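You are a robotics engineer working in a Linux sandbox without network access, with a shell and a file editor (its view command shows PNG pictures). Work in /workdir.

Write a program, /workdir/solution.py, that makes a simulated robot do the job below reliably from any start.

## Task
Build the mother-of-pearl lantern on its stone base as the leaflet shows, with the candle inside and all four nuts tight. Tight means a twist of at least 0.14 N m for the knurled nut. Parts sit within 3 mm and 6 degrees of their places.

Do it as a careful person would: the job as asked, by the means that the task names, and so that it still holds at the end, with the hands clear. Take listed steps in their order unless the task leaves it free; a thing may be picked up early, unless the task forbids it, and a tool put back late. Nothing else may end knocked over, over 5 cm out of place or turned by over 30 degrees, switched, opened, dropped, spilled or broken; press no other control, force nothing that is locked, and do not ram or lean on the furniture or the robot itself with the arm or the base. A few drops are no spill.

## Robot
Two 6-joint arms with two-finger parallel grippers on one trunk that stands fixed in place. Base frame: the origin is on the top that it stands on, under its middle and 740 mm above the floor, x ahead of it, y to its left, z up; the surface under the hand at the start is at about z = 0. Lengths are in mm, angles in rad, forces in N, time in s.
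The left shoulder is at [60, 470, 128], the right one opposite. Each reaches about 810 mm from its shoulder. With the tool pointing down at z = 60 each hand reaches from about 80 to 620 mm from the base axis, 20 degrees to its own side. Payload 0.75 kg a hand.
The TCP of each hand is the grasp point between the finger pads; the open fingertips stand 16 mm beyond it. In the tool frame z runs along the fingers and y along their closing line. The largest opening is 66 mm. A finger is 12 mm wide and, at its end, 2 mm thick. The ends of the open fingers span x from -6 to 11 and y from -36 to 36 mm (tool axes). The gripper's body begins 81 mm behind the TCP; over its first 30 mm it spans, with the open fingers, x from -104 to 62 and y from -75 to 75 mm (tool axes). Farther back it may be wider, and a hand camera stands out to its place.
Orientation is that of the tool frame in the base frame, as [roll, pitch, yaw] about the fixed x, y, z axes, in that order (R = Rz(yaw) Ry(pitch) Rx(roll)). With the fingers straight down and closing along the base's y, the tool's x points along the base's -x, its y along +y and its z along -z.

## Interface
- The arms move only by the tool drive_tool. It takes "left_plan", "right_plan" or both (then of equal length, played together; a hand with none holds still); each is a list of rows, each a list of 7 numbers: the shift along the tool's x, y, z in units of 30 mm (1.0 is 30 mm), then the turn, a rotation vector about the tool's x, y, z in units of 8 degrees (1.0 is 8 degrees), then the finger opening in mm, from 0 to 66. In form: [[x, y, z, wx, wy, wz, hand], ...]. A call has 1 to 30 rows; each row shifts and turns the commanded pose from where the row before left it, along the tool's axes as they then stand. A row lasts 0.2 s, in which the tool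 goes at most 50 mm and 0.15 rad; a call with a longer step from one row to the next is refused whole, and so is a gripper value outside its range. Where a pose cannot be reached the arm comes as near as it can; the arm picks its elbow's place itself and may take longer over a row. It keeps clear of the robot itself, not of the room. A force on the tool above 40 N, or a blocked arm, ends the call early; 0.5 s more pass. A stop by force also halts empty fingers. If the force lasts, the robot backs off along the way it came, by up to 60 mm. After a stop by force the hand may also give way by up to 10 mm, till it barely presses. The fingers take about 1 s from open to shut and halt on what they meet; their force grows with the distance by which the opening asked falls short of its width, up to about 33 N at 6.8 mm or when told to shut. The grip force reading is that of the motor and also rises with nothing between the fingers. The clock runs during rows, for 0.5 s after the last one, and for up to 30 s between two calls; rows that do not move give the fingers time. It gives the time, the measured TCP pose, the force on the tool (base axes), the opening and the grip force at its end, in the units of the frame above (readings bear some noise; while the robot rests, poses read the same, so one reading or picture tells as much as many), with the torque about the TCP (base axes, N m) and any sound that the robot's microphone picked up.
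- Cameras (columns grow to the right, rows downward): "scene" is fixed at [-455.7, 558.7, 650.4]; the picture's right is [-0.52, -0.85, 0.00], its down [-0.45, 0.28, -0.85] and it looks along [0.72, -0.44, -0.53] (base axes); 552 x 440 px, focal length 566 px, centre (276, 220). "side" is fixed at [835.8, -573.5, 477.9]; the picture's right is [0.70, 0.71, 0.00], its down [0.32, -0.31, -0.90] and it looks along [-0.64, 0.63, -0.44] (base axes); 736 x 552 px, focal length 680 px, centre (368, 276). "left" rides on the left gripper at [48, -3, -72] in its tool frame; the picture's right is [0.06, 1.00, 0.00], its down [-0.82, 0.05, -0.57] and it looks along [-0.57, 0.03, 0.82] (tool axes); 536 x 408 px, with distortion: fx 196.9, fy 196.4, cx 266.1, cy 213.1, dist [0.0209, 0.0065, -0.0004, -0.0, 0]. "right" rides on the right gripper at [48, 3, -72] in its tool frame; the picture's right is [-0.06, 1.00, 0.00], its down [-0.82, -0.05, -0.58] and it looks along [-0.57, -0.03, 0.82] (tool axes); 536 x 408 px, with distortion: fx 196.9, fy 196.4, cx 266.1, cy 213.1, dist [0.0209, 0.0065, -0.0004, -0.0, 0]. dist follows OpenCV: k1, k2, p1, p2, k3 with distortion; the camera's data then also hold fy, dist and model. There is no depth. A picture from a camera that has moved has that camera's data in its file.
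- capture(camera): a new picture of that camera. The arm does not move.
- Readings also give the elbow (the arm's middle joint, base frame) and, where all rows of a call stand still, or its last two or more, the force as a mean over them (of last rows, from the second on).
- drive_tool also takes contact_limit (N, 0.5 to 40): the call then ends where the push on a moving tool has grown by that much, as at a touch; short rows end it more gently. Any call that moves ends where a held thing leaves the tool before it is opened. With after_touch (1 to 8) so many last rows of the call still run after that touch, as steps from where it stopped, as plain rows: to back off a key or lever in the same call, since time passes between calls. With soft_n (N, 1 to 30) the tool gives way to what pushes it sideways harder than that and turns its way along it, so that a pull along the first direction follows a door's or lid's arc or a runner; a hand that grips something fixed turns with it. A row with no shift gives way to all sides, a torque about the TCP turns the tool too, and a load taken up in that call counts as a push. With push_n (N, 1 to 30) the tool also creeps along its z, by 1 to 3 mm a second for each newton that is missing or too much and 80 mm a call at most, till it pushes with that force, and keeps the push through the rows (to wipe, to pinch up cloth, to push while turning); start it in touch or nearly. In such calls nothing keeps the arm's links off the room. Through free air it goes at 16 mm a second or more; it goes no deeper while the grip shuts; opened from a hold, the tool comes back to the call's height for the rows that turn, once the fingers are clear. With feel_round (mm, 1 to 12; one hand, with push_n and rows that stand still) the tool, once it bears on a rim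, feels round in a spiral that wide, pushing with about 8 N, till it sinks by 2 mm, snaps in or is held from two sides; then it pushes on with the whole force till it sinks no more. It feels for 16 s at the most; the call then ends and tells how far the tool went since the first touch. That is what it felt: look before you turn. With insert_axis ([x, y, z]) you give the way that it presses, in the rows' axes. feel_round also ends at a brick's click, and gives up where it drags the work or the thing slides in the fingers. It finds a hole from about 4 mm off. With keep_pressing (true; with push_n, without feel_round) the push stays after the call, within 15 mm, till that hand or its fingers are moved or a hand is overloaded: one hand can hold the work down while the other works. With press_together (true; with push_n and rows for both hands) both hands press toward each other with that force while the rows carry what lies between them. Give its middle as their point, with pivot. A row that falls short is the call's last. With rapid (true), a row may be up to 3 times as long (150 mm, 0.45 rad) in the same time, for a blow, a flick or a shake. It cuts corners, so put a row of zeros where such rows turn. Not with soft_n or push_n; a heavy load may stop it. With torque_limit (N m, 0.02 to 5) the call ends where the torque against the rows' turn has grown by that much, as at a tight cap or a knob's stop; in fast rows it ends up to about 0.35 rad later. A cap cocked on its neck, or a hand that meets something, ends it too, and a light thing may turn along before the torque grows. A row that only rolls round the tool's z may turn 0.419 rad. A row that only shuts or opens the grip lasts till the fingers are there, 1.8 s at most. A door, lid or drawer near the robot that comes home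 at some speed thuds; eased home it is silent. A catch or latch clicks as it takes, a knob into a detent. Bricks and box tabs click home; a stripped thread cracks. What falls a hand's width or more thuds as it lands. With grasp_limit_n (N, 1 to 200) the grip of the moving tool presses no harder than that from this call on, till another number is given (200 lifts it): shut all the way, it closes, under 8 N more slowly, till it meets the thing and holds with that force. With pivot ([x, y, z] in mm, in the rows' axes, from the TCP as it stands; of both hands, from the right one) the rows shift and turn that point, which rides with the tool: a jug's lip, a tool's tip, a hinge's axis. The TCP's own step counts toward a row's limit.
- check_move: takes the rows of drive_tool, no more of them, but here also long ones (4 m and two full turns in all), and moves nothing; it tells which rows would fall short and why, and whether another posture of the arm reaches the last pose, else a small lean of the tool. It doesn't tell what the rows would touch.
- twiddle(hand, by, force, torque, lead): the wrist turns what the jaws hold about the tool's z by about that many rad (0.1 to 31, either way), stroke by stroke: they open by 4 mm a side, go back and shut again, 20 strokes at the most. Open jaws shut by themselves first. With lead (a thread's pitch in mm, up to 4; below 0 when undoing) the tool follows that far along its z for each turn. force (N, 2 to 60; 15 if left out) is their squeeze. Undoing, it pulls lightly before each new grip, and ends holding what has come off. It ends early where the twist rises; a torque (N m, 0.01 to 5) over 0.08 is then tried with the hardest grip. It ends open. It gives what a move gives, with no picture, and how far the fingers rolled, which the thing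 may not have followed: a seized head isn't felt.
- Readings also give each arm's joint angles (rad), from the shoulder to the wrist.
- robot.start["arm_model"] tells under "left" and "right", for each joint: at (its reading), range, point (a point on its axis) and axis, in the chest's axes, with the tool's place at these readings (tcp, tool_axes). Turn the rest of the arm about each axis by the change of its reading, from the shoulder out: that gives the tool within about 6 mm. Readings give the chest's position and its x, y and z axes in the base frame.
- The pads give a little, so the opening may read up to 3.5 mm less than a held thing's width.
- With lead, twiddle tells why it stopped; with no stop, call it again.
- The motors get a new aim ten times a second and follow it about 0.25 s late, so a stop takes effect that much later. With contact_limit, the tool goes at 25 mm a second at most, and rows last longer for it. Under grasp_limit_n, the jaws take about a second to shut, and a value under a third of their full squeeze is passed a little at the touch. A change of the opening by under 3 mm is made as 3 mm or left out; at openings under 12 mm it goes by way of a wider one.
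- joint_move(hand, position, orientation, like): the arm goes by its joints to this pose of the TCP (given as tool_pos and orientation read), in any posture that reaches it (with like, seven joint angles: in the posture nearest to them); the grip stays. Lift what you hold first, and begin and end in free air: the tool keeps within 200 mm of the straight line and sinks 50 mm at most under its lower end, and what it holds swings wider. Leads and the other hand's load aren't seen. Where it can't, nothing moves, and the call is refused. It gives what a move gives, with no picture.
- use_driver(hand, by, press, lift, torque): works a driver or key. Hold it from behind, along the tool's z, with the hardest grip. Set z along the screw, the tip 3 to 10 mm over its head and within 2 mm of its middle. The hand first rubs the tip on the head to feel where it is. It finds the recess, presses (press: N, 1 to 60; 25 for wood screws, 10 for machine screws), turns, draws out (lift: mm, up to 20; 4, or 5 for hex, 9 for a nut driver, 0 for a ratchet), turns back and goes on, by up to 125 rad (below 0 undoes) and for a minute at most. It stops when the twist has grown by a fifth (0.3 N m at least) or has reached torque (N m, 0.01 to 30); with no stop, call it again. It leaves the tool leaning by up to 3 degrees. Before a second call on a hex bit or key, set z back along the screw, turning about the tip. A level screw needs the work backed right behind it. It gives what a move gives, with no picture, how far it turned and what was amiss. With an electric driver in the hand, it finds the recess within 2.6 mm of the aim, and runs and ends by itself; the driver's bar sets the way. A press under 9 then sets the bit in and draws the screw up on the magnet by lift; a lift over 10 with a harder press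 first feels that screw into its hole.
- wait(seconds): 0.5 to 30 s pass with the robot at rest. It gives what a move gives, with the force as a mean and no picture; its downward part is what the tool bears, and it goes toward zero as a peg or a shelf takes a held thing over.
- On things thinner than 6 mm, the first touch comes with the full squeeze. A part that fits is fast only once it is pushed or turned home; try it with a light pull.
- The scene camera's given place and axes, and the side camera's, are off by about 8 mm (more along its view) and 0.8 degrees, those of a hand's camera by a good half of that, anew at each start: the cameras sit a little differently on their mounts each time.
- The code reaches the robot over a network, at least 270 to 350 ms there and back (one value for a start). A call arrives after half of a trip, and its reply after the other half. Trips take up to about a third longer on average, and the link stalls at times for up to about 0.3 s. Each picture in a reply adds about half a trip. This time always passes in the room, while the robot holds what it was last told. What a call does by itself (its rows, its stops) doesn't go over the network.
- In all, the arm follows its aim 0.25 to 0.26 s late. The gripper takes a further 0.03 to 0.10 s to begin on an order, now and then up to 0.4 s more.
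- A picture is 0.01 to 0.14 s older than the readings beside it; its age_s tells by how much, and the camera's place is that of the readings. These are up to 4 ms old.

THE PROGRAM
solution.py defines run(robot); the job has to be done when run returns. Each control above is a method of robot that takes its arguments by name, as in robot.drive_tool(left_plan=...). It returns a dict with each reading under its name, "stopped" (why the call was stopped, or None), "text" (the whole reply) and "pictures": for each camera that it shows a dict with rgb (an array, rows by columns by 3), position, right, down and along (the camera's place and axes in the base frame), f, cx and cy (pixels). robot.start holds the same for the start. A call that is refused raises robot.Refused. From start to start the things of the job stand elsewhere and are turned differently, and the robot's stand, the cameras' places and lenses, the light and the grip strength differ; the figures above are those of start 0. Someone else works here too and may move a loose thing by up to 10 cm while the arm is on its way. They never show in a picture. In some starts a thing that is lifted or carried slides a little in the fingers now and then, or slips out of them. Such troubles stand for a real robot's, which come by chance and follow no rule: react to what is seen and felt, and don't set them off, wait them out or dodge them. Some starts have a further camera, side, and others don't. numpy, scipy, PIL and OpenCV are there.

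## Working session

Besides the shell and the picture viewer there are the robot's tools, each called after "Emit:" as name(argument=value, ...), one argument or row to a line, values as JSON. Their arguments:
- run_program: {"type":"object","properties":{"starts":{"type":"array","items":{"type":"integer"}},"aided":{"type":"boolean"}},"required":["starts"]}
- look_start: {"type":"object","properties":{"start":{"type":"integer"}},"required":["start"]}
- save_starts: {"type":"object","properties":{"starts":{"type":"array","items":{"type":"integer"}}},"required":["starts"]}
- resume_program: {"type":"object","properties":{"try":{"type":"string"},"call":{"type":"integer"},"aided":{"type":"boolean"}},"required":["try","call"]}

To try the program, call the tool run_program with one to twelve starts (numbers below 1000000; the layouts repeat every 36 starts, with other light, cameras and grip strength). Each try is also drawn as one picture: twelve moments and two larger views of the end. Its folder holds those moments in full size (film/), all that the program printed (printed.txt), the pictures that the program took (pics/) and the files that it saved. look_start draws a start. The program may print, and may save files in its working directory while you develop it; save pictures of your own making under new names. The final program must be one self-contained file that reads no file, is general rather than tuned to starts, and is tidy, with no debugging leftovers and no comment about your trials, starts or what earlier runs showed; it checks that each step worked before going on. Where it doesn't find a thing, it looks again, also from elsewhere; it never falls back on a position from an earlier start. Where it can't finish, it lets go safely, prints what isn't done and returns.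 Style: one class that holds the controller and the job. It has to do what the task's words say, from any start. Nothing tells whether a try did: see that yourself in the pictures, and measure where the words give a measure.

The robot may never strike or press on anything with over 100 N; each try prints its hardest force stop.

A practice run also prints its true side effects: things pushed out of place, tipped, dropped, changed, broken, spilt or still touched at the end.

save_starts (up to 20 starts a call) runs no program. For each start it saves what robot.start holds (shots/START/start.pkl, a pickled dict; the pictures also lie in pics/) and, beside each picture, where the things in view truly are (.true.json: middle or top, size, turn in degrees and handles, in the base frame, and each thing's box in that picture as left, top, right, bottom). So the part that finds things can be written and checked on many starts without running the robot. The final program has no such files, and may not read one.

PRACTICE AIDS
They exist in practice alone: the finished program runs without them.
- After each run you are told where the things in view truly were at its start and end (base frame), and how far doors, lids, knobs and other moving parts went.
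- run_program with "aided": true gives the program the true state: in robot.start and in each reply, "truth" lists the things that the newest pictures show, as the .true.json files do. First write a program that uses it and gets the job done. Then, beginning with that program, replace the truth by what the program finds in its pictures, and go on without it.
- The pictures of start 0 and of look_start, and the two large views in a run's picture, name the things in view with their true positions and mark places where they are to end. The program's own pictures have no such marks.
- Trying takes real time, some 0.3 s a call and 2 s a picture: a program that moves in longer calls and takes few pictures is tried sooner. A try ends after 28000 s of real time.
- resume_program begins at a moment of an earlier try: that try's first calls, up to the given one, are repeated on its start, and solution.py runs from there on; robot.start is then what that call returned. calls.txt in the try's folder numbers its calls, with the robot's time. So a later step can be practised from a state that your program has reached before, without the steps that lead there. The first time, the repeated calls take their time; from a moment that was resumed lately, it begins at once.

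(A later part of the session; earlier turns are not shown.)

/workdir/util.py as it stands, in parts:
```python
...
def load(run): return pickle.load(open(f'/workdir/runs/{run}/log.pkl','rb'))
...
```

View /workdir/start0/pics/000_scene.png

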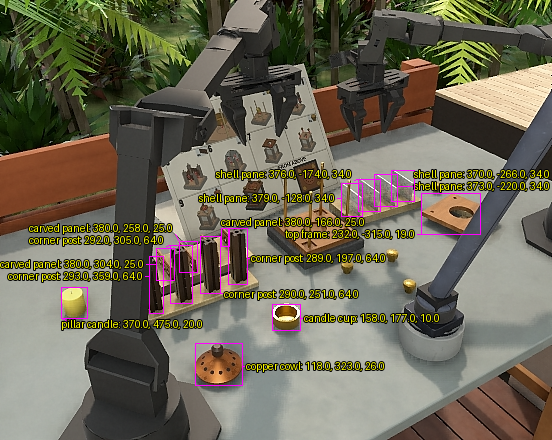

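View /workdir/start0/pics/000_side.png

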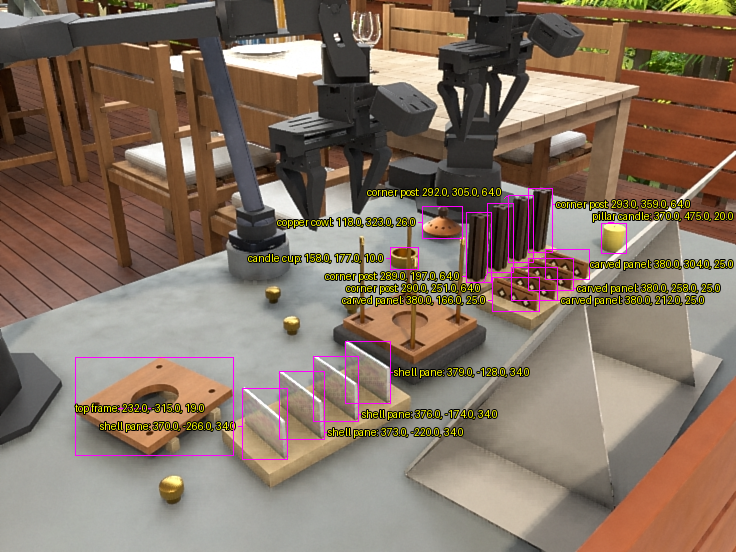

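```bash
cd /workdir; grep -v discover runs/014_start2/printed.txt | cut -c1-150 | tail -75; ls runs/014_start2 | grep -v '^o0' | tr '\n' ' '; cat tmp/lay.py; cat tmp/fake.py
```

```text
 144 left (0.0 -0.1 -0.0 | -0.1 0.1 0.1) share 0.60
 144 TAKE post 4 left tilt 12 [230. 241.  12.] seat None q [-0.85 -0.24  2.28 -0.14  0.97  0.78] cost 0.1 drop 0
 149 take miss [ 0.3 -0.1 -1.6] [-0.4 -0.2 -0. ] share 0.67
 150 gripped 21.2 of 22.0 33.1
 152 held (-0.8 0.0 0.7 | 0.3 0.1 0.5) share 0.52
 152 LEAVE post 4 left tilt 12 [120.  40.   0.] seat None q [-1.43  0.21  1.78 -0.01  0.96  0.15] cost 0.0 drop 0
 156   to 5.0: (0.3 0.9 5.6 | -0.1 -0.0 0.2) share 0.56 (-0.1 0.0 0.1 | -0.0 -0.0 -0.1)
 158   to -1.5: (-0.0 0.5 -0.3 | 0.1 -0.1 -0.2) share 0.56 (-0.1 0.0 0.1 | -0.1 -0.0 -0.2)
 161 left (-0.6 1.0 0.0 | 0.0 0.0 0.3) share 0.65
 161 TAKE post 4 right tilt 12 [121.  41.   0.] seat None q [ 1.43  0.46  1.39  0.07  1.09 -0.22] cost 0.0 drop 0
 168 take miss [ 0.1  1.5 -0.9] [ 0.1 -0.2 -0.1] share 0.61
 170 take miss [-0.   1.1 -0.4] [ 0.1  0.  -0.2] share 0.63
 171 gripped 21.2 of 22.0 33.4
 173 held (0.4 0.1 0.3 | 0.5 -0.0 -0.2) share 0.55
 173 LEAVE post 4 right tilt 12 [326. -96.  31.] seat 1 q [ 0.88  0.28  1.57  0.19  1.15 -0.8 ] cost 0.1 drop 0
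 177   to 127.5: (-0.1 2.4 128.3 | 0.1 -0.1 -0.5) share 0.51 (-0.1 0.0 0.1 | 0.0 0.0 -0.0)
 179   to 127.5: (0.1 1.7 126.8 | 0.0 0.0 -0.2) share 0.53 (0.1 0.0 -0.1 | -0.0 -0.1 -0.1)
 181   to 127.5: (0.3 1.1 126.7 | 0.0 0.0 -0.0) share 0.53 (0.0 0.0 -0.0 | -0.0 0.1 0.0)
 183   to 117.5: (-0.3 0.2 117.8 | -0.2 0.1 -0.2) share 0.54 (-0.1 -0.0 0.1 | -0.0 0.1 -0.0)
 185   to 105.5: (-0.1 0.4 104.3 | -0.1 -0.1 -0.1) share 0.57 (-0.5 -0.0 -1.0 | 0.1 0.3 0.0)
 188   to -2.0: (-0.7 0.2 -0.1 | 0.2 1.0 0.2) share 0.43 (-0.4 0.0 -1.2 | 0.4 -1.3 -0.1)
 191 left (0.1 -0.0 -0.0 | -0.2 0.2 0.0) share 0.49
 191 TAKE panel 4 left tilt -6 [325. 266.   5.] seat None q [-0.61  0.15  2.03 -0.07  1.06 -0.8 ] cost 0.1 drop 0
 196 take miss [ 0.6 -1.4 -2.1] [0.3 0.  0.2] share 0.56
 198 take miss [ 0.5 -0.4 -0.5] [0.3 0.1 0.2] share 0.57
 199 gripped 2.9 of 4.0 33.0
 201 held (-0.2 0.0 0.5 | 0.0 -0.1 -0.1) share 0.69
 201 LEAVE panel 4 left tilt -6 [282.  -7.  36.] seat 0 q [-1.18  0.62  1.15  0.13  1.35  1.94] cost 3.9 drop 4
 209   to 104.2: (-0.5 0.5 102.5 | 0.3 0.7 0.1) share 0.47 (0.6 0.1 -0.1 | 0.3 -1.0 0.0)
 212   to 94.2: (-0.0 0.6 92.7 | 0.5 0.1 -0.1) share 0.39 (0.6 0.2 0.1 | 0.5 -0.5 -0.1)
 215   to 82.2: (-0.3 1.2 81.0 | 0.6 1.1 -0.1) share 0.41 (1.0 0.2 -0.3 | 0.5 -1.4 -0.2)
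 219   to 4.0: (-0.7 -0.1 5.0 | 0.7 1.2 -0.8) share 0.45 (1.1 0.1 0.1 | 0.6 -1.0 -0.8)
 222 left (0.0 -0.1 -0.0 | 0.0 -0.0 -0.2) share 0.63
 223 left (-0.1 -0.0 -0.0 | 0.1 0.1 -0.2) share 0.50
 223 TAKE panel 3 left tilt -6 [336. 223.   5.] seat None q [-0.69  0.24  1.89 -0.07  1.1  -0.88] cost 0.1 drop 0
 229 take miss [ 0.2  0.8 -2.3] [ 0.1 -0.1  0.1] share 0.66
 231 take miss [-0.3  0.4 -1.7] [ 0.2 -0.1  0.1] share 0.65
 232 gripped 2.9 of 4.0 33.2
 234 held (0.2 -0.1 1.2 | 0.1 0.1 -0.4) share 0.47
 234 LEAVE panel 3 left tilt -6 [239. -51.  36.] seat 1 q [-1.23  0.67  1.06 -0.01  1.33 -2.79] cost 4.9 drop 4
 241   to 104.2: (0.1 -0.3 100.7 | -0.0 -0.1 -0.1) share 0.57 (-0.0 -0.0 0.0 | 0.1 0.0 -0.1)
 244   to 94.2: (0.4 0.7 93.8 | 0.1 -0.1 -0.2) share 0.37 (-0.1 -0.0 0.1 | 0.1 0.0 -0.2)
 247   to 82.2: (0.6 1.4 85.6 | 0.3 0.1 -0.4) share 0.40 (0.2 -0.0 0.4 | 0.2 0.3 -0.2)
 251   to 4.0: (-0.0 0.8 5.1 | 0.3 0.2 0.1) share 0.18 (0.1 0.1 0.3 | 0.1 0.4 0.1)
 254 left (0.0 0.4 0.0 | -0.1 -0.0 -0.5) share 0.66
 255 left (0.0 0.2 0.1 | -0.3 -0.1 -0.5) share 0.26
 255 TAKE panel 1 left tilt 24 [358. 134.   5.] seat None q [-1.02  0.36  1.76  0.51  0.96 -1.53] cost 0.4 drop 0
 261 take miss [ 0.8  0.  -1.8] [0.4 0.5 0.2] share 0.58
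 263 take miss [-0.2  0.4  0.6] [ 0.2 -0.   0.2] share 0.55
 264 gripped 2.9 of 4.0 32.9
 266 held (-0.6 -0.0 -0.8 | 0.0 0.5 -0.1) share 0.59
 266 LEAVE panel 1 left tilt 25 [140. -60.   0.] seat None q [-1.4   0.48  1.58 -0.09  0.68  0.25] cost 0.0 drop 0
 274   to 5.0: (-3.2 1.4 2.8 | 0.1 0.4 0.2) share 0.56 (0.2 0.0 -0.4 | 0.2 -0.1 0.1)
 277   to -1.5: (-0.8 2.3 0.0 | 0.4 0.1 0.2) share 0.56 (0.4 0.0 -0.4 | 0.3 0.1 0.1)
 280 left (-1.1 1.8 0.0 | 0.0 0.0 0.1) share 0.76
 281 left (-0.8 1.8 0.0 | 0.0 0.0 0.1) share 0.59
 281 TAKE panel 1 right tilt -6 [142. -59.   0.] seat None q [ 1.37  0.4   1.64  0.02  1.21 -0.26] cost 0.0 drop 0
 283 TROUBLE the right hand has no free way
 283 TAKE panel 1 right tilt -6 [142. -59.   0.] seat None q [ 1.37  0.4   1.64  0.02  1.21 -0.26] cost 0.0 drop 0
 283 TROUBLE the right hand has no free way
 283 TAKE panel 1 right tilt -6 [142. -59.   0.] seat None q [ 1.37  0.4   1.64  0.02  1.21 -0.26] cost 0.0 drop 0
 283 TROUBLE the right hand has no free way
 283 TAKE panel 1 right tilt -6 [142. -59.   0.] seat None q [ 1.37  0.4   1.64  0.02  1.21 -0.26] cost 0.0 drop 0
 283 TROUBLE the right hand has no free way
line 1319, in advance
    return self.take(move.take)
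           ~~~~~~~~~^^^^^^^^^^^
  File "solution.py", line 1201, in take
    self.travel(arm, tool(hold.station.rise), grasp.opening)
    ~~~~~~~~~~~^^^^^^^^^^^^^^^^^^^^^^^^^^^^^^^^^^^^^^^^^^^^^
  File "solution.py", line 1058, in travel
    raise RuntimeError(f"the {arm.side} hand has no free way")
RuntimeError: the right hand has no free way

calls 283 cpu 43                                                                                                                                      
calls.pkl calls.txt ck0036.pkl ck0044.pkl ck0054.pkl ck0061.pkl ck0072.pkl ck0079.pkl ck0093.pkl ck0103.pkl ck0117.pkl ck0128.pkl ck0144.pkl ck0152.pkl ck0161.pkl ck0173.pkl ck0191.pkl ck0201.pkl ck0223.pkl ck0234.pkl ck0255.pkl ck0266.pkl ck0281.pkl ck0283.pkl film film.png moves.pkl pics printed.txt solution.py import sys; sys.path[:0]=['/workdir']
from lab import *
out={}
for run in sorted(glob.glob('/workdir/runs/009_*')):
    run=os.path.basename(run); L=Lab(calls(run)[0]); L.note=lambda *a:None; V=[]
    for c,p in shots(run):
        v=L.view(c,p); L.fit(v,L.fingers(v.arm)); V.append(v)
    for b in L.bodies:
        if b.local is None: L.discover(V,b)
    out[run]={b.name:b.local for b in L.bodies if b.parent is None}
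    print(run,[k for k,v in out[run].items() if v is None])
out['009_start29']['cup 1']=shift(203,461); out['009_start15']['nut 4']=shift(205,-475)
pickle.dump(out,open('/workdir/tmp/layouts.pkl','wb'))
import sys; sys.path[:0]=['/workdir']
from lab import *
class Fake(Lab):
    def follow(s,arm,path,opening=None,learn=True):
        arm.joints=path[-1]; arm.opening=arm.opening if opening is None else opening; s.rows+=len(path)
    def set_grip(s,arm,o): arm.opening=o or s.width; s.reading={arm.side+'_finger_force':0}
    def look(s,arm):
        for b in s.bodies: b.share=0.7
    def take(s,h): s.width=h.grasp.width; super().take(h)
    def note(s,*a):
        if a[0] in('TAKE','LEAVE','TROUBLE'):
            s.moves_+=1
            if s.verbose: print(*a)
def sim(lay,verbose):
    L=Fake(start_of(0)); L.verbose=verbose; L.rows=L.moves_=0
    for b in L.bodies:
        if b.name in lay: b.local=lay[b.name]
    for a in L.arms.values(): a.joints=joints_for(a.side,outward_pose(a.side,*PARKED))
    t=time.time()
    try: L.build(); r='ok'
    except RuntimeError as e: r=str(e)
    return '%s moves %d rows %d %.0fs'%(r,L.moves_,L.rows,time.time()-t)
if __name__=='__main__':
    lays=pickle.load(open('/workdir/tmp/layouts.pkl','rb'))
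    for k,lay in lays.items():
        if len(sys.argv)==1 or k.split('start')[1] in sys.argv[1:]: print(k,lay['base 1'][:2,3].round(),sim(lay,len(sys.argv)==2),flush=True)
```

```bash
cd /workdir; grep -v discover runs/014_start1/printed.txt | cut -c1-130 | tail -48 | head -40; cat mv.py; python -c "
import pickle,numpy as np
b=pickle.load(open('tmp/bases.pkl','rb'))
print(type(b)); 
np.set_printoptions(suppress=True,precision=1,linewidth=200)
print(b if not isinstance(b,dict) else {k:np.round(v,1).tolist() for k,v in b.items()})"
```

```text
 232   to 130.5: (-2.9 1.3 131.4 | 0.4 0.5 0.1) share 0.48 (0.2 0.1 -0.0 | 0.3 -0.6 -0.1)
 234   to 127.5: (-2.2 1.4 127.1 | 0.3 0.5 0.2) share 0.48 (-0.0 -0.0 0.1 | 0.0 0.0 0.0)
 236   to 127.5: (-2.2 1.3 126.6 | 0.2 0.5 0.2) share 0.46 (-0.0 0.0 -0.0 | 0.0 -0.0 0.0)
 238   to 127.5: (-2.2 1.2 126.2 | 0.2 0.6 0.2) share 0.47 (-0.0 -0.0 0.0 | -0.0 -0.0 -0.0)
 240   to 117.5: (-2.4 0.7 122.1 | 0.4 0.0 0.5) share 0.46 (0.1 0.0 -0.1 | 0.0 -0.0 0.0)
 242   wiggle 117.5: (-2.0 1.2 122.4 | 0.5 1.1 0.2) share 0.47 (0.3 0.0 0.3 | 0.3 -1.5 -0.1)
 244   to 130.5: (-2.9 1.1 131.3 | 0.4 1.4 0.0) share 0.44 (0.2 0.1 0.3 | 0.4 -1.5 -0.1)
 244 TROUBLE the post does not go in
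 244 LEAVE post 4 right tilt 15 [120.  40.   0.] seat None q [ 1.44  0.44  1.44  0.04  1.01 -0.19] cost 0.0 drop 0
 248   to 5.0: (1.0 2.0 3.5 | -0.1 0.2 -0.1) share 0.57 (-0.0 -0.0 -0.1 | -0.0 -0.2 -0.0)
 250   to -1.5: (1.8 1.8 1.3 | -0.0 0.9 -0.2) share 0.56 (0.3 0.0 0.0 | 0.1 -1.6 -0.0)
 253 left (2.0 1.7 0.0 | 0.0 0.0 0.1) share 0.66
 253 TAKE post 4 right tilt 12 [118.  42.   0.] seat None q [ 1.44  0.46  1.39  0.03  1.09 -0.18] cost 0.0 drop 0
 257 take miss [-0.3  2.   2.3] [-0.   0.   0.1] share 0.62
 259 take miss [2.3 2.3 2.5] [-0.1  0.7  0.1] share 0.66
 261 take miss [0.1 2.2 1.5] [-0.1  0.1  0.2] share 0.62
 262 gripped 21.2 of 22.0 24.6
 264 held (0.5 0.3 -1.6 | 1.3 0.0 -0.1) share 0.55
 264 LEAVE post 4 right tilt 12 [ 374. -143.   31.] seat 1 q [ 0.86  0.27  1.59 -0.16  1.14  0.88] cost 0.1 drop 0
 268   to 127.5: (-1.3 0.9 124.4 | -0.2 0.4 -0.1) share 0.46 (0.0 0.0 -0.1 | -0.0 -0.1 -0.1)
 270   to 127.5: (-1.3 0.8 124.4 | -0.1 0.2 0.1) share 0.48 (-0.0 0.0 0.1 | 0.0 0.1 -0.0)
 272   to 127.5: (-0.9 0.3 127.2 | -0.0 0.1 0.1) share 0.48 (-0.0 0.0 0.1 | -0.0 0.1 -0.0)
 274   to 117.5: (-1.0 0.2 122.2 | 0.4 -0.2 0.3) share 0.47 (-0.0 0.0 0.1 | -0.0 0.0 -0.1)
 276   wiggle 117.5: (1.1 0.4 117.8 | 1.0 -1.3 0.1) share 0.47 (-0.2 0.1 0.3 | 0.8 1.4 -0.2)
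 278   to 105.5: (0.5 0.4 105.8 | 1.1 -1.2 0.3) share 0.47 (-0.2 0.2 0.3 | 1.0 1.4 -0.3)
 281   to -2.0: (0.2 0.6 1.6 | 0.7 -0.1 0.2) share 0.38 (-0.2 0.1 0.4 | 0.4 -0.0 -0.2)
 284 left (0.1 0.3 0.0 | -0.1 0.3 -0.1) share 0.50
 284 TAKE panel 3 left tilt 24 [393. 150.   5.] seat None q [-0.91  0.35  1.78  0.49  0.81 -1.23] cost 0.3 drop 0
 289 take miss [-0.9  0.2 -0.7] [ 0.2  0.  -0.6] share 0.50
 290 gripped 3.1 of 4.0 23.9
 292 held (1.0 -0.1 0.8 | -0.1 -1.0 0.3) share 0.66
 292 LEAVE panel 3 left tilt 23 [160.  20.   0.] seat None q [-1.32  0.29  1.89 -0.17  0.58  0.41] cost 0.0 drop 0
 293 TROUBLE the right hand has no free way
 293 LEAVE panel 3 left tilt 23 [160.  20.   0.] seat None q [-1.32  0.29  1.89 -0.17  0.58  0.41] cost 0.0 drop 0
 295 TROUBLE the right hand has no free way
 295 LEAVE panel 3 left tilt 23 [160.  20.   0.] seat None q [-1.32  0.29  1.89 -0.17  0.58  0.41] cost 0.0 drop 0
 297 TROUBLE the right hand has no free way
 leave
    eyes = [arm] + (self.watch(arm, station.rise) if part.kind in PLATES else [])
                    ~~~~~~~~~~^^^^^^^^^^^^^^^^^^^
from lab import *
M=pickle.load(open(f'runs/{sys.argv[1]}/moves.pkl','rb'))
f=lambda v:' '.join('%4.0f'%x for x in v)
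for m in M:
    if not int(sys.argv[2])<=m['n']<=int(sys.argv[3]): continue
    d=(m['path'][-1]-m['start'])*1e3
    print(m['n'],'%2d'%len(m['path']),'dq',f(d.clip(-999,999)),'|way',' '.join('%2d'%w for w in m['way']),'|aim-end',f((m['aim']-m['end'])*1e3),'|err',f((m['end']-m['path'][-1])*1e3),'q1 %.2f q2 %.2f'%tuple(m['end'][1:3]))
<class 'dict'>
{0: [320.0, -4.0, -2.0], 1: [342.0, -112.0, 2.0], 2: [268.0, -46.0, -2.0], 3: [338.0, -124.0, -2.0], 4: [314.0, -110.0, 2.0], 5: [336.0, 18.0, -2.0], 6: [276.0, -54.0, 2.0], 7: [328.0, -88.0, -2.0], 8: [324.0, 4.0, 2.0], 9: [324.0, -40.0, 2.0], 10: [336.0, -10.0, 2.0], 11: [284.0, -68.0, 2.0], 12: [342.0, 98.0, 2.0], 13: [338.0, 2.0, 2.0], 14: [330.0, -100.0, 2.0], 15: [320.0, -10.0, -2.0], 16: [354.0, 0.0, 2.0], 17: [318.0, -4.0, 2.0], 18: [336.0, 100.0, -2.0], 19: [336.0, -130.0, -2.0], 20: [368.0, -26.0, -2.0], 21: [332.0, -10.0, 2.0], 22: [350.0, -40.0, 2.0], 23: [324.0, 18.0, -2.0], 24: [334.0, 12.0, 2.0], 25: [338.0, -96.0, -2.0], 26: [320.0, -88.0, 2.0], 27: [316.0, -2.0, -2.0], 28: [290.0, -96.0, -2.0], 29: [306.0, 6.0, 2.0], 30: [332.0, -102.0, -2.0], 31: [308.0, -54.0, 4.0], 32: [338.0, 16.0, -2.0], 33: [340.0, -102.0, 2.0], 34: [316.0, -96.0, -2.0], 35: [314.0, -42.0, -2.0]}
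```

```bash
cd /workdir; python mv.py 014_start1 205 283; cat tmp/fric.py; sed -n 1,200p util.py
```

```text
205 12 dq    0  -32  -85   -2  117    4 |way -1 -1 -1 -1  1  1 |aim-end   -8  -41  -23    5    6   -2 |err    2    6    8    2   -5   -1 q1 0.44 q2 1.31
207 22 dq -581 -201 -132 -186  387  992 |way -1 -1  1  1 -1  1 |aim-end   -9  -22  -21    6    2   -2 |err    3   -9   14    4   -3   -2 q1 0.23 q2 1.19
209  3 dq   -4    7   20   -4  -25    4 |way -1  1  1 -1 -1  1 |aim-end  -11    4   -8    1   -8   -6 |err    5   -5   -1    6    8    4 q1 0.23 q2 1.21
211  2 dq   -4    5    3   -1   -9   -8 |way -1  1  1 -1 -1 -1 |aim-end  -11    2   -7    2  -10  -10 |err    5   -3   -1    4    8    4 q1 0.23 q2 1.21
213  2 dq   -4    4    1   -5   -8   -2 |way -1  1  1 -1 -1 -1 |aim-end   -9    1   -9    1   -8   -9 |err    3   -2    1    6    6    3 q1 0.23 q2 1.21
215  6 dq   -3   -1   40   -5  -42    4 |way -1 -1  1 -1 -1  1 |aim-end   -9  -16  -11    0   -3   -1 |err    3  -12    3    6    1   -2 q1 0.22 q2 1.25
217 28 dq   -2   12   -3   -5   -2    4 |way -1  1 -1 -1  1 -1 |aim-end   -8   11  -20    4    4   -9 |err    3  -12    3    3   -0    3 q1 0.22 q2 1.25
219  3 dq   -1   17  -54   -1   45   -8 |way -1  1 -1 -1  1 -1 |aim-end   -8    8  -27    2    5  -12 |err    2   -9   10    5   -2    6 q1 0.23 q2 1.21
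221  2 dq    5    7    6  -17  -10    2 |way  1  1  1 -1 -1  1 |aim-end   -3    3   -8   -5   -5   -4 |err   -3   -2   -1   11    3    0 q1 0.23 q2 1.21
223  2 dq    3    3   -2   -8   -1    2 |way  1  1 -1 -1 -1  1 |aim-end   -5    3  -19   -5   -3   -3 |err   -0   -2   -1    8    1    0 q1 0.23 q2 1.21
225  2 dq    2    2    1   -8   -1    3 |way  1  1 -1 -1 -1  1 |aim-end   -5    3  -17   -3   -2   -3 |err   -1   -2   -2    7   -0   -1 q1 0.23 q2 1.21
227  6 dq    2   -3   42   -9  -36    9 |way  1 -1  1 -1 -1  1 |aim-end   -7  -18   -8   -1   -0   -4 |err    1   -9   -1    5   -2    0 q1 0.22 q2 1.25
229 28 dq   -0   11   -1   -4    3    3 |way -1  1 -1 -1  1 -1 |aim-end  -11   11  -18    6    3   -9 |err    6   -9   -2   -3    1    3 q1 0.22 q2 1.25
231  3 dq   -5   15  -51    2   43   -8 |way -1  1 -1  1  1 -1 |aim-end  -11    4  -22    8    4  -11 |err    6   -3    3    1   -0    5 q1 0.23 q2 1.20
233  2 dq    1    0   14  -12  -15    3 |way -1  1  1 -1 -1  1 |aim-end   -6    1   -8   -7   -3   -2 |err    0    1   -0   11    1   -1 q1 0.23 q2 1.22
235  2 dq    1   -0    0  -10   -1    3 |way -1  1  1 -1 -1  1 |aim-end   -6    1   -9   -7   -1   -2 |err    0    1    0   11   -2   -1 q1 0.23 q2 1.22
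237  2 dq    1   -1   -0  -10   -1    4 |way -1  1  1 -1 -1  1 |aim-end   -6    1  -11   -7   -1   -2 |err    0    1    2   11   -2   -2 q1 0.23 q2 1.22
239  5 dq    1   -5   38  -10  -35   10 |way -1 -1  1 -1 -1  1 |aim-end  -10  -18   -7   -2   -7    2 |err    4   -9   -2    5    4   -5 q1 0.22 q2 1.25
241 28 dq   -2    9    2   -5   -5    7 |way  1  1 -1 -1  1 -1 |aim-end  -10    8  -14    6    1   -8 |err    4   -5   -6   -2    2    1 q1 0.22 q2 1.25
243  3 dq   -2   10  -44    3   42   -6 |way -1  1 -1  1  1 -1 |aim-end  -10    3  -23    9    6  -11 |err    4   -1    3   -0   -3    5 q1 0.23 q2 1.21
245 22 dq  565  172  155  209 -428 -999 |way  1 -1  1  1 -1 -1 |aim-end   -6  -11    7    7   -6  -13 |err   -0  -21  -15    1    3    6 q1 0.38 q2 1.35
247  9 dq   -3   48   90    3 -112  -11 |way -1  1  1  1 -1 -1 |aim-end  -11   -3   -2   11    0  -17 |err    6    6   -4   -3   -5    9 q1 0.44 q2 1.44
249  4 dq   -6    2   15    4  -16   -9 |way -1  1  1  1 -1 -1 |aim-end  -11    0    2   12    3  -18 |err    6    1   -7   -4   -6   10 q1 0.44 q2 1.44
252  8 dq    0  -35  -82   -2  117    5 |way -1 -1 -1 -1  1  1 |aim-end   -9  -39  -21    9    8   -6 |err    3   11    0   -5   -5    2 q1 0.41 q2 1.36
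254  3 dq   -4   23  -63    0   98    5 |way -1  1 -1 -1  1  1 |aim-end   -9   -5  -19    7    8   -8 |err    3    6   -2   -1   -3    4 q1 0.44 q2 1.30
256  7 dq   -4   27   89    3 -114   -5 |way -1  1  1  1 -1 -1 |aim-end   -9   -4   -5    8    0  -11 |err    3    3   -0    0   -3    3 q1 0.47 q2 1.39
258  2 dq   -4   -4   -1    1    5   -6 |way -1 -1  1  1  1 -1 |aim-end  -10  -34   -8    9    1  -14 |err    4    4    3   -1    5    6 q1 0.47 q2 1.39
260  2 dq   -4   -4   -2    1   -6   -6 |way -1 -1 -1  1 -1 -1 |aim-end  -10  -34  -19    7    0  -15 |err    5    4   -0    1   -3    6 q1 0.47 q2 1.38
263 12 dq    0  -32  -85   -2  117    4 |way -1 -1 -1 -1  1  1 |aim-end  -10  -45  -15    8    2   -8 |err    4   16   -5   -2    2    3 q1 0.45 q2 1.29
265 23 dq -591 -216 -110 -174  371  983 |way -1 -1  1  1 -1  1 |aim-end   -9  -35   -6    6   -0   -9 |err    3   10    2    2   -2    4 q1 0.24 q2 1.18
267  2 dq   -2  -13   34   -1  -27    0 |way -1 -1  1  1 -1  1 |aim-end  -10  -34   -6    6   -1  -12 |err    4    7    0    1   -1    7 q1 0.24 q2 1.22
269  2 dq   -2   -6   -1   -2   -1   -5 |way -1 -1  1 -1 -1 -1 |aim-end   -9  -32  -14    3    5  -11 |err    3    3    7    2   -7    2 q1 0.23 q2 1.23
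271  2 dq   -2   -1   -8   -2    6   -1 |way -1 -1 -1 -1  1 -1 |aim-end   -9  -30  -20    3    4   -9 |err    3    0    2    2   -1    1 q1 0.23 q2 1.22
273  5 dq   -1   -5   39   -2  -36    7 |way -1 -1  1 -1 -1  1 |aim-end   -7  -22   -3    3   -4   -2 |err    1   -8   -5    2    4   -4 q1 0.22 q2 1.25
275 28 dq   -1    8    4   -3   -4    7 |way -1  1 -1 -1  1 -1 |aim-end   -5    5  -29    1   10   -6 |err   -1   -6   11    4   -7   -2 q1 0.22 q2 1.27
277  6 dq    2    3   36   -4  -36   11 |way  1  1  1 -1 -1  1 |aim-end   -5    2  -13    0   -2    0 |err   -1   -3    5    5    1   -7 q1 0.22 q2 1.31
280 42 dq    2   50  292  -20 -339   62 |way  1  1  1 -1 -1  1 |aim-end   -3    6   -7   -0   -0    1 |err   -3   -6   -0    5   -0   -8 q1 0.26 q2 1.60
283 22 dq    0  -33 -412   15  441  -66 |way  1  1 -1  1  1 -1 |aim-end   -8    6  -27    4    9  -15 |err    2   -7    9    4   -6    7 q1 0.23 q2 1.20
import sys; sys.path.insert(0,'/workdir')
from lab import *
np.set_printoptions(precision=1)
runs=sys.argv[1:]
R=[]
for run in runs:
    for m in pickle.load(open(f'runs/{run}/moves.pkl','rb')):
        if m['learn']: m['run']=run; R.append(m)
print(len(R))
for j in range(6):
    print('joint',j)
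    for lo,hi in ((1,3),(3,6),(6,10),(10,20),(20,60),(60,200),(200,5000)):
        s=[m for m in R if lo<=abs(m['path'][-1][j]-m['start'][j])*1e3<hi and np.sign(m['path'][-1][j]-m['start'][j])==m['way'][j]]
        if len(s)<5: continue
        e=np.array([(m['end'][j]-m['path'][-1][j])*m['way'][j]*1e3 for m in s]); mv=np.array([(m['end'][j]-m['start'][j])*m['way'][j]*1e3 for m in s])
        lag=np.array([(m['aim'][j]-m['end'][j])*m['way'][j]*1e3 for m in s])
        print('  want %4d-%4d n %3d  overshoot mean %5.1f sd %4.1f  stuck %3.0f%%  lag(moved) %5.1f sd %4.1f lag(stuck) %5.1f'%(lo,hi,len(s),e.mean(),e.std(),100*(mv<1.5).mean(),lag[mv>=1.5].mean(),lag[mv>=1.5].std(),lag[mv<1.5].mean() if (mv<1.5).any() else np.nan))
for lo,hi in ((0,3),(3,8),(8,25),(25,60),(60,1000)):
    s=[m for m in R if lo<=norm(chain(m['side'],m['start'])[6][:3,3]-chain(m['side'],m['path'][-1])[6][:3,3])<hi]
    e=np.array([(chain(m['side'],m['end'])[6]-chain(m['side'],m['path'][-1])[6])[:3,3] for m in s])
    print(lo,hi,len(s),'rms',np.sqrt((e**2).mean(0)),'xy 50/90%',np.percentile(norm(e[:,:2],axis=1),[50,90]))
import pickle, cv2, numpy as np
def load(run): return pickle.load(open(f'/workdir/runs/{run}/log.pkl','rb'))
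def pics(run): return [e for e in load(run) if e['kind']=='pic']
def bgr(e): return np.ascontiguousarray(e['pic']['rgb'][:,:,::-1])
def montage(ims,cols,out,labels=None,scale=1):
    ims=[i.copy() for i in ims]
    if scale!=1: ims=[cv2.resize(i,None,fx=scale,fy=scale,interpolation=cv2.INTER_CUBIC if scale>1 else cv2.INTER_AREA) for i in ims]
    H=max(i.shape[0] for i in ims); W=max(i.shape[1] for i in ims)
    ims=[cv2.copyMakeBorder(i,0,H-i.shape[0],0,W-i.shape[1],cv2.BORDER_CONSTANT) for i in ims]
    if labels is not None:
        for i,l in zip(ims,labels): cv2.putText(i,str(l),(4,16),0,0.55,(0,255,255),1,cv2.LINE_AA)
    while len(ims)%cols: ims.append(np.zeros_like(ims[0]))
    cv2.imwrite(out,np.vstack([np.hstack(ims[r:r+cols]) for r in range(0,len(ims),cols)]))
import glob,os
def calls(run):
    start,cs=pickle.load(open(f'/workdir/runs/{run}/calls.pkl','rb'))
    fs=sorted((int(os.path.basename(f).split('_')[0]),f) for f in glob.glob(f'/workdir/runs/{run}/pics/*.png'))
    fs=[f for n,f in fs if n>0]
    for i,(name,kw,out) in enumerate(cs):
        if isinstance(out,dict):
            for c,p in out['pictures'].items(): p['file']=fs.pop(0) if fs else None
    return start,cs
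def shots(run):
    out=[]
    for name,kw,r in calls(run)[1]:
        if name=='capture':
            p=dict(r['pictures'][kw['camera']]); p['rgb']=np.ascontiguousarray(cv2.imread(p['file'])[:,:,::-1]); out.append((kw['camera'],p))
    return out
```

```bash
cd /workdir; python - <<'E'
from lab import *
for run in ('014_start1','014_start2','014_start0'):
    M=pickle.load(open(f'runs/{run}/moves.pkl','rb'))
    for side in ('left','right'):
        ms=[m for m in M if m['side']==side]
        print(run,side)
        for k in range(0,len(ms),12):
            g=ms[k:k+12]; lag=np.array([(m['aim']-m['end'])*1e3 for m in g]); way=np.array([m['way'] for m in g])
            s=''
            for j in range(6):
                p,n=lag[way[:,j]>0,j],lag[way[:,j]<0,j]
                s+=' [%4.0f %4.0f]'%(np.median(p) if len(p) else np.nan,np.median(n) if len(n) else np.nan)
            print('  %3d'%g[0]['n'],s)
E
```

```text
014_start1 left
    4  [   3   -5] [  -6  -29] [   2  -10] [   0   -2] [   3   -3] [   5   -5]
   45  [   5   -2] [  -4  -28] [  -2  -13] [   1   -1] [   6   -2] [   0   -4]
  191  [  -1   -3] [  -3  -34] [   1  -12] [   5    0] [   2   -9] [   2   -8]
014_start1 right
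    3  [   0   -2] [  -4  -29] [   5   -8] [   2   -1] [  -1   -6] [   5   -2]
   62  [   1   -1] [  -9  -45] [   6  -14] [   1   -2] [   4   -9] [   1   -1]
   88  [   1   -5] [  -5  -44] [   4  -11] [   6    5] [  -3   -9] [  -1   -7]
  116  [  -5   -8] [  -5  -34] [  -3  -16] [  10    2] [   3   -2] [  -5   -8]
  142  [  -5   -7] [   3  -32] [ -10  -18] [  13    6] [   5   -2] [  -1   -5]
  169  [ -10   -9] [  -0  -22] [  -9  -17] [   7    2] [   4   -1] [  -2   -9]
  215  [  -5   -8] [   3  -17] [  -9  -19] [   8   -3] [   4   -3] [  -2  -10]
  239  [  -8  -10] [  -2  -34] [  -3  -19] [   9    7] [   4    0] [  -7  -13]
  265  [  -4   -8] [   6  -30] [  -7  -25] [   5    1] [   6   -1] [   0   -9]
014_start2 left
    4  [   2   -3] [  -2  -30] [   7   -9] [   1   -0] [   3   -9] [   5   -7]
   46  [   1   -0] [  -8  -53] [   2   -9] [  -0   -1] [   1   -6] [   1   -5]
   73  [   0   -0] [  -4  -46] [  10    1] [  -2   -4] [  -8  -11] [   4   -4]
  151  [   1   -2] [  -5  -37] [  15   -6] [   1   -1] [  -5  -14] [   4   -4]
  210  [  -2   -1] [  -2  -51] [   8   -3] [   0   -3] [  -8   -9] [  -1   -5]
  249  [  -1   -3] [  -1  -36] [   4   -4] [   3    2] [  -9  -10] [  -6   -7]
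014_start2 right
    3  [   3   -3] [  -5  -27] [   3   -9] [   1   -0] [   0  -10] [   8   -3]
  102  [   0   -2] [  -4  -45] [   5  -20] [   5    1] [   6   -6] [   7   -0]
  129  [   1   -0] [  -2  -26] [  -5  -20] [   1   -4] [   6   -2] [   9    4]
  174  [  -1   -4] [  -1  -32] [  -5  -25] [   6   -2] [  11   -1] [   2   -5]
  257  [   1   -6] [  -9  -12] [  -3  nan] [   3   -1] [  10    4] [  -2   -6]
014_start0 left
    4  [   3   -3] [  -1  -31] [   1  -13] [   0   -2] [   2   -2] [   3   -1]
   45  [   1   -2] [  -3  -51] [   2   -8] [   1   -2] [  -0   -5] [   3    0]
   74  [   4   -2] [  -5  -25] [   1  -10] [  -1    1] [   1   -4] [   3    3]
  102  [   3   -1] [  -9  -47] [   8   -6] [  -3   -6] [  -1   -8] [   8    1]
  129  [   4   -2] [ -10  -42] [   7   -9] [  -1   -6] [   1   -8] [   6   -4]
  157  [   4   -0] [  -9  -52] [   6  -11] [  -2   -6] [   2   -6] [   7    0]
  219  [   3    2] [ -11  -53] [  12   -3] [   1   -6] [  -0   -8] [   6    2]
  257  [   5   -1] [  -6  -54] [  18   -6] [  -3  -10] [  -3  -15] [   7    5]
  294  [   5  nan] [  -4  -51] [  15   -7] [  -4   -8] [   3  -11] [   9    2]
  333  [  10   -1] [  -8  -28] [  15   -9] [  -3   -4] [  -2  -13] [   7    5]
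014_start0 right
    3  [   2   -3] [  -3  -26] [   3  -14] [   1   -0] [   2   -3] [   1   -3]
  167  [   3   -1] [  -4  -41] [  -2  -14] [   4   -1] [   1   -3] [  -1   -2]
  228  [   1   -6] [  -2  -26] [   6   -9] [   4  -11] [  -1   -4] [   5   -4]
```

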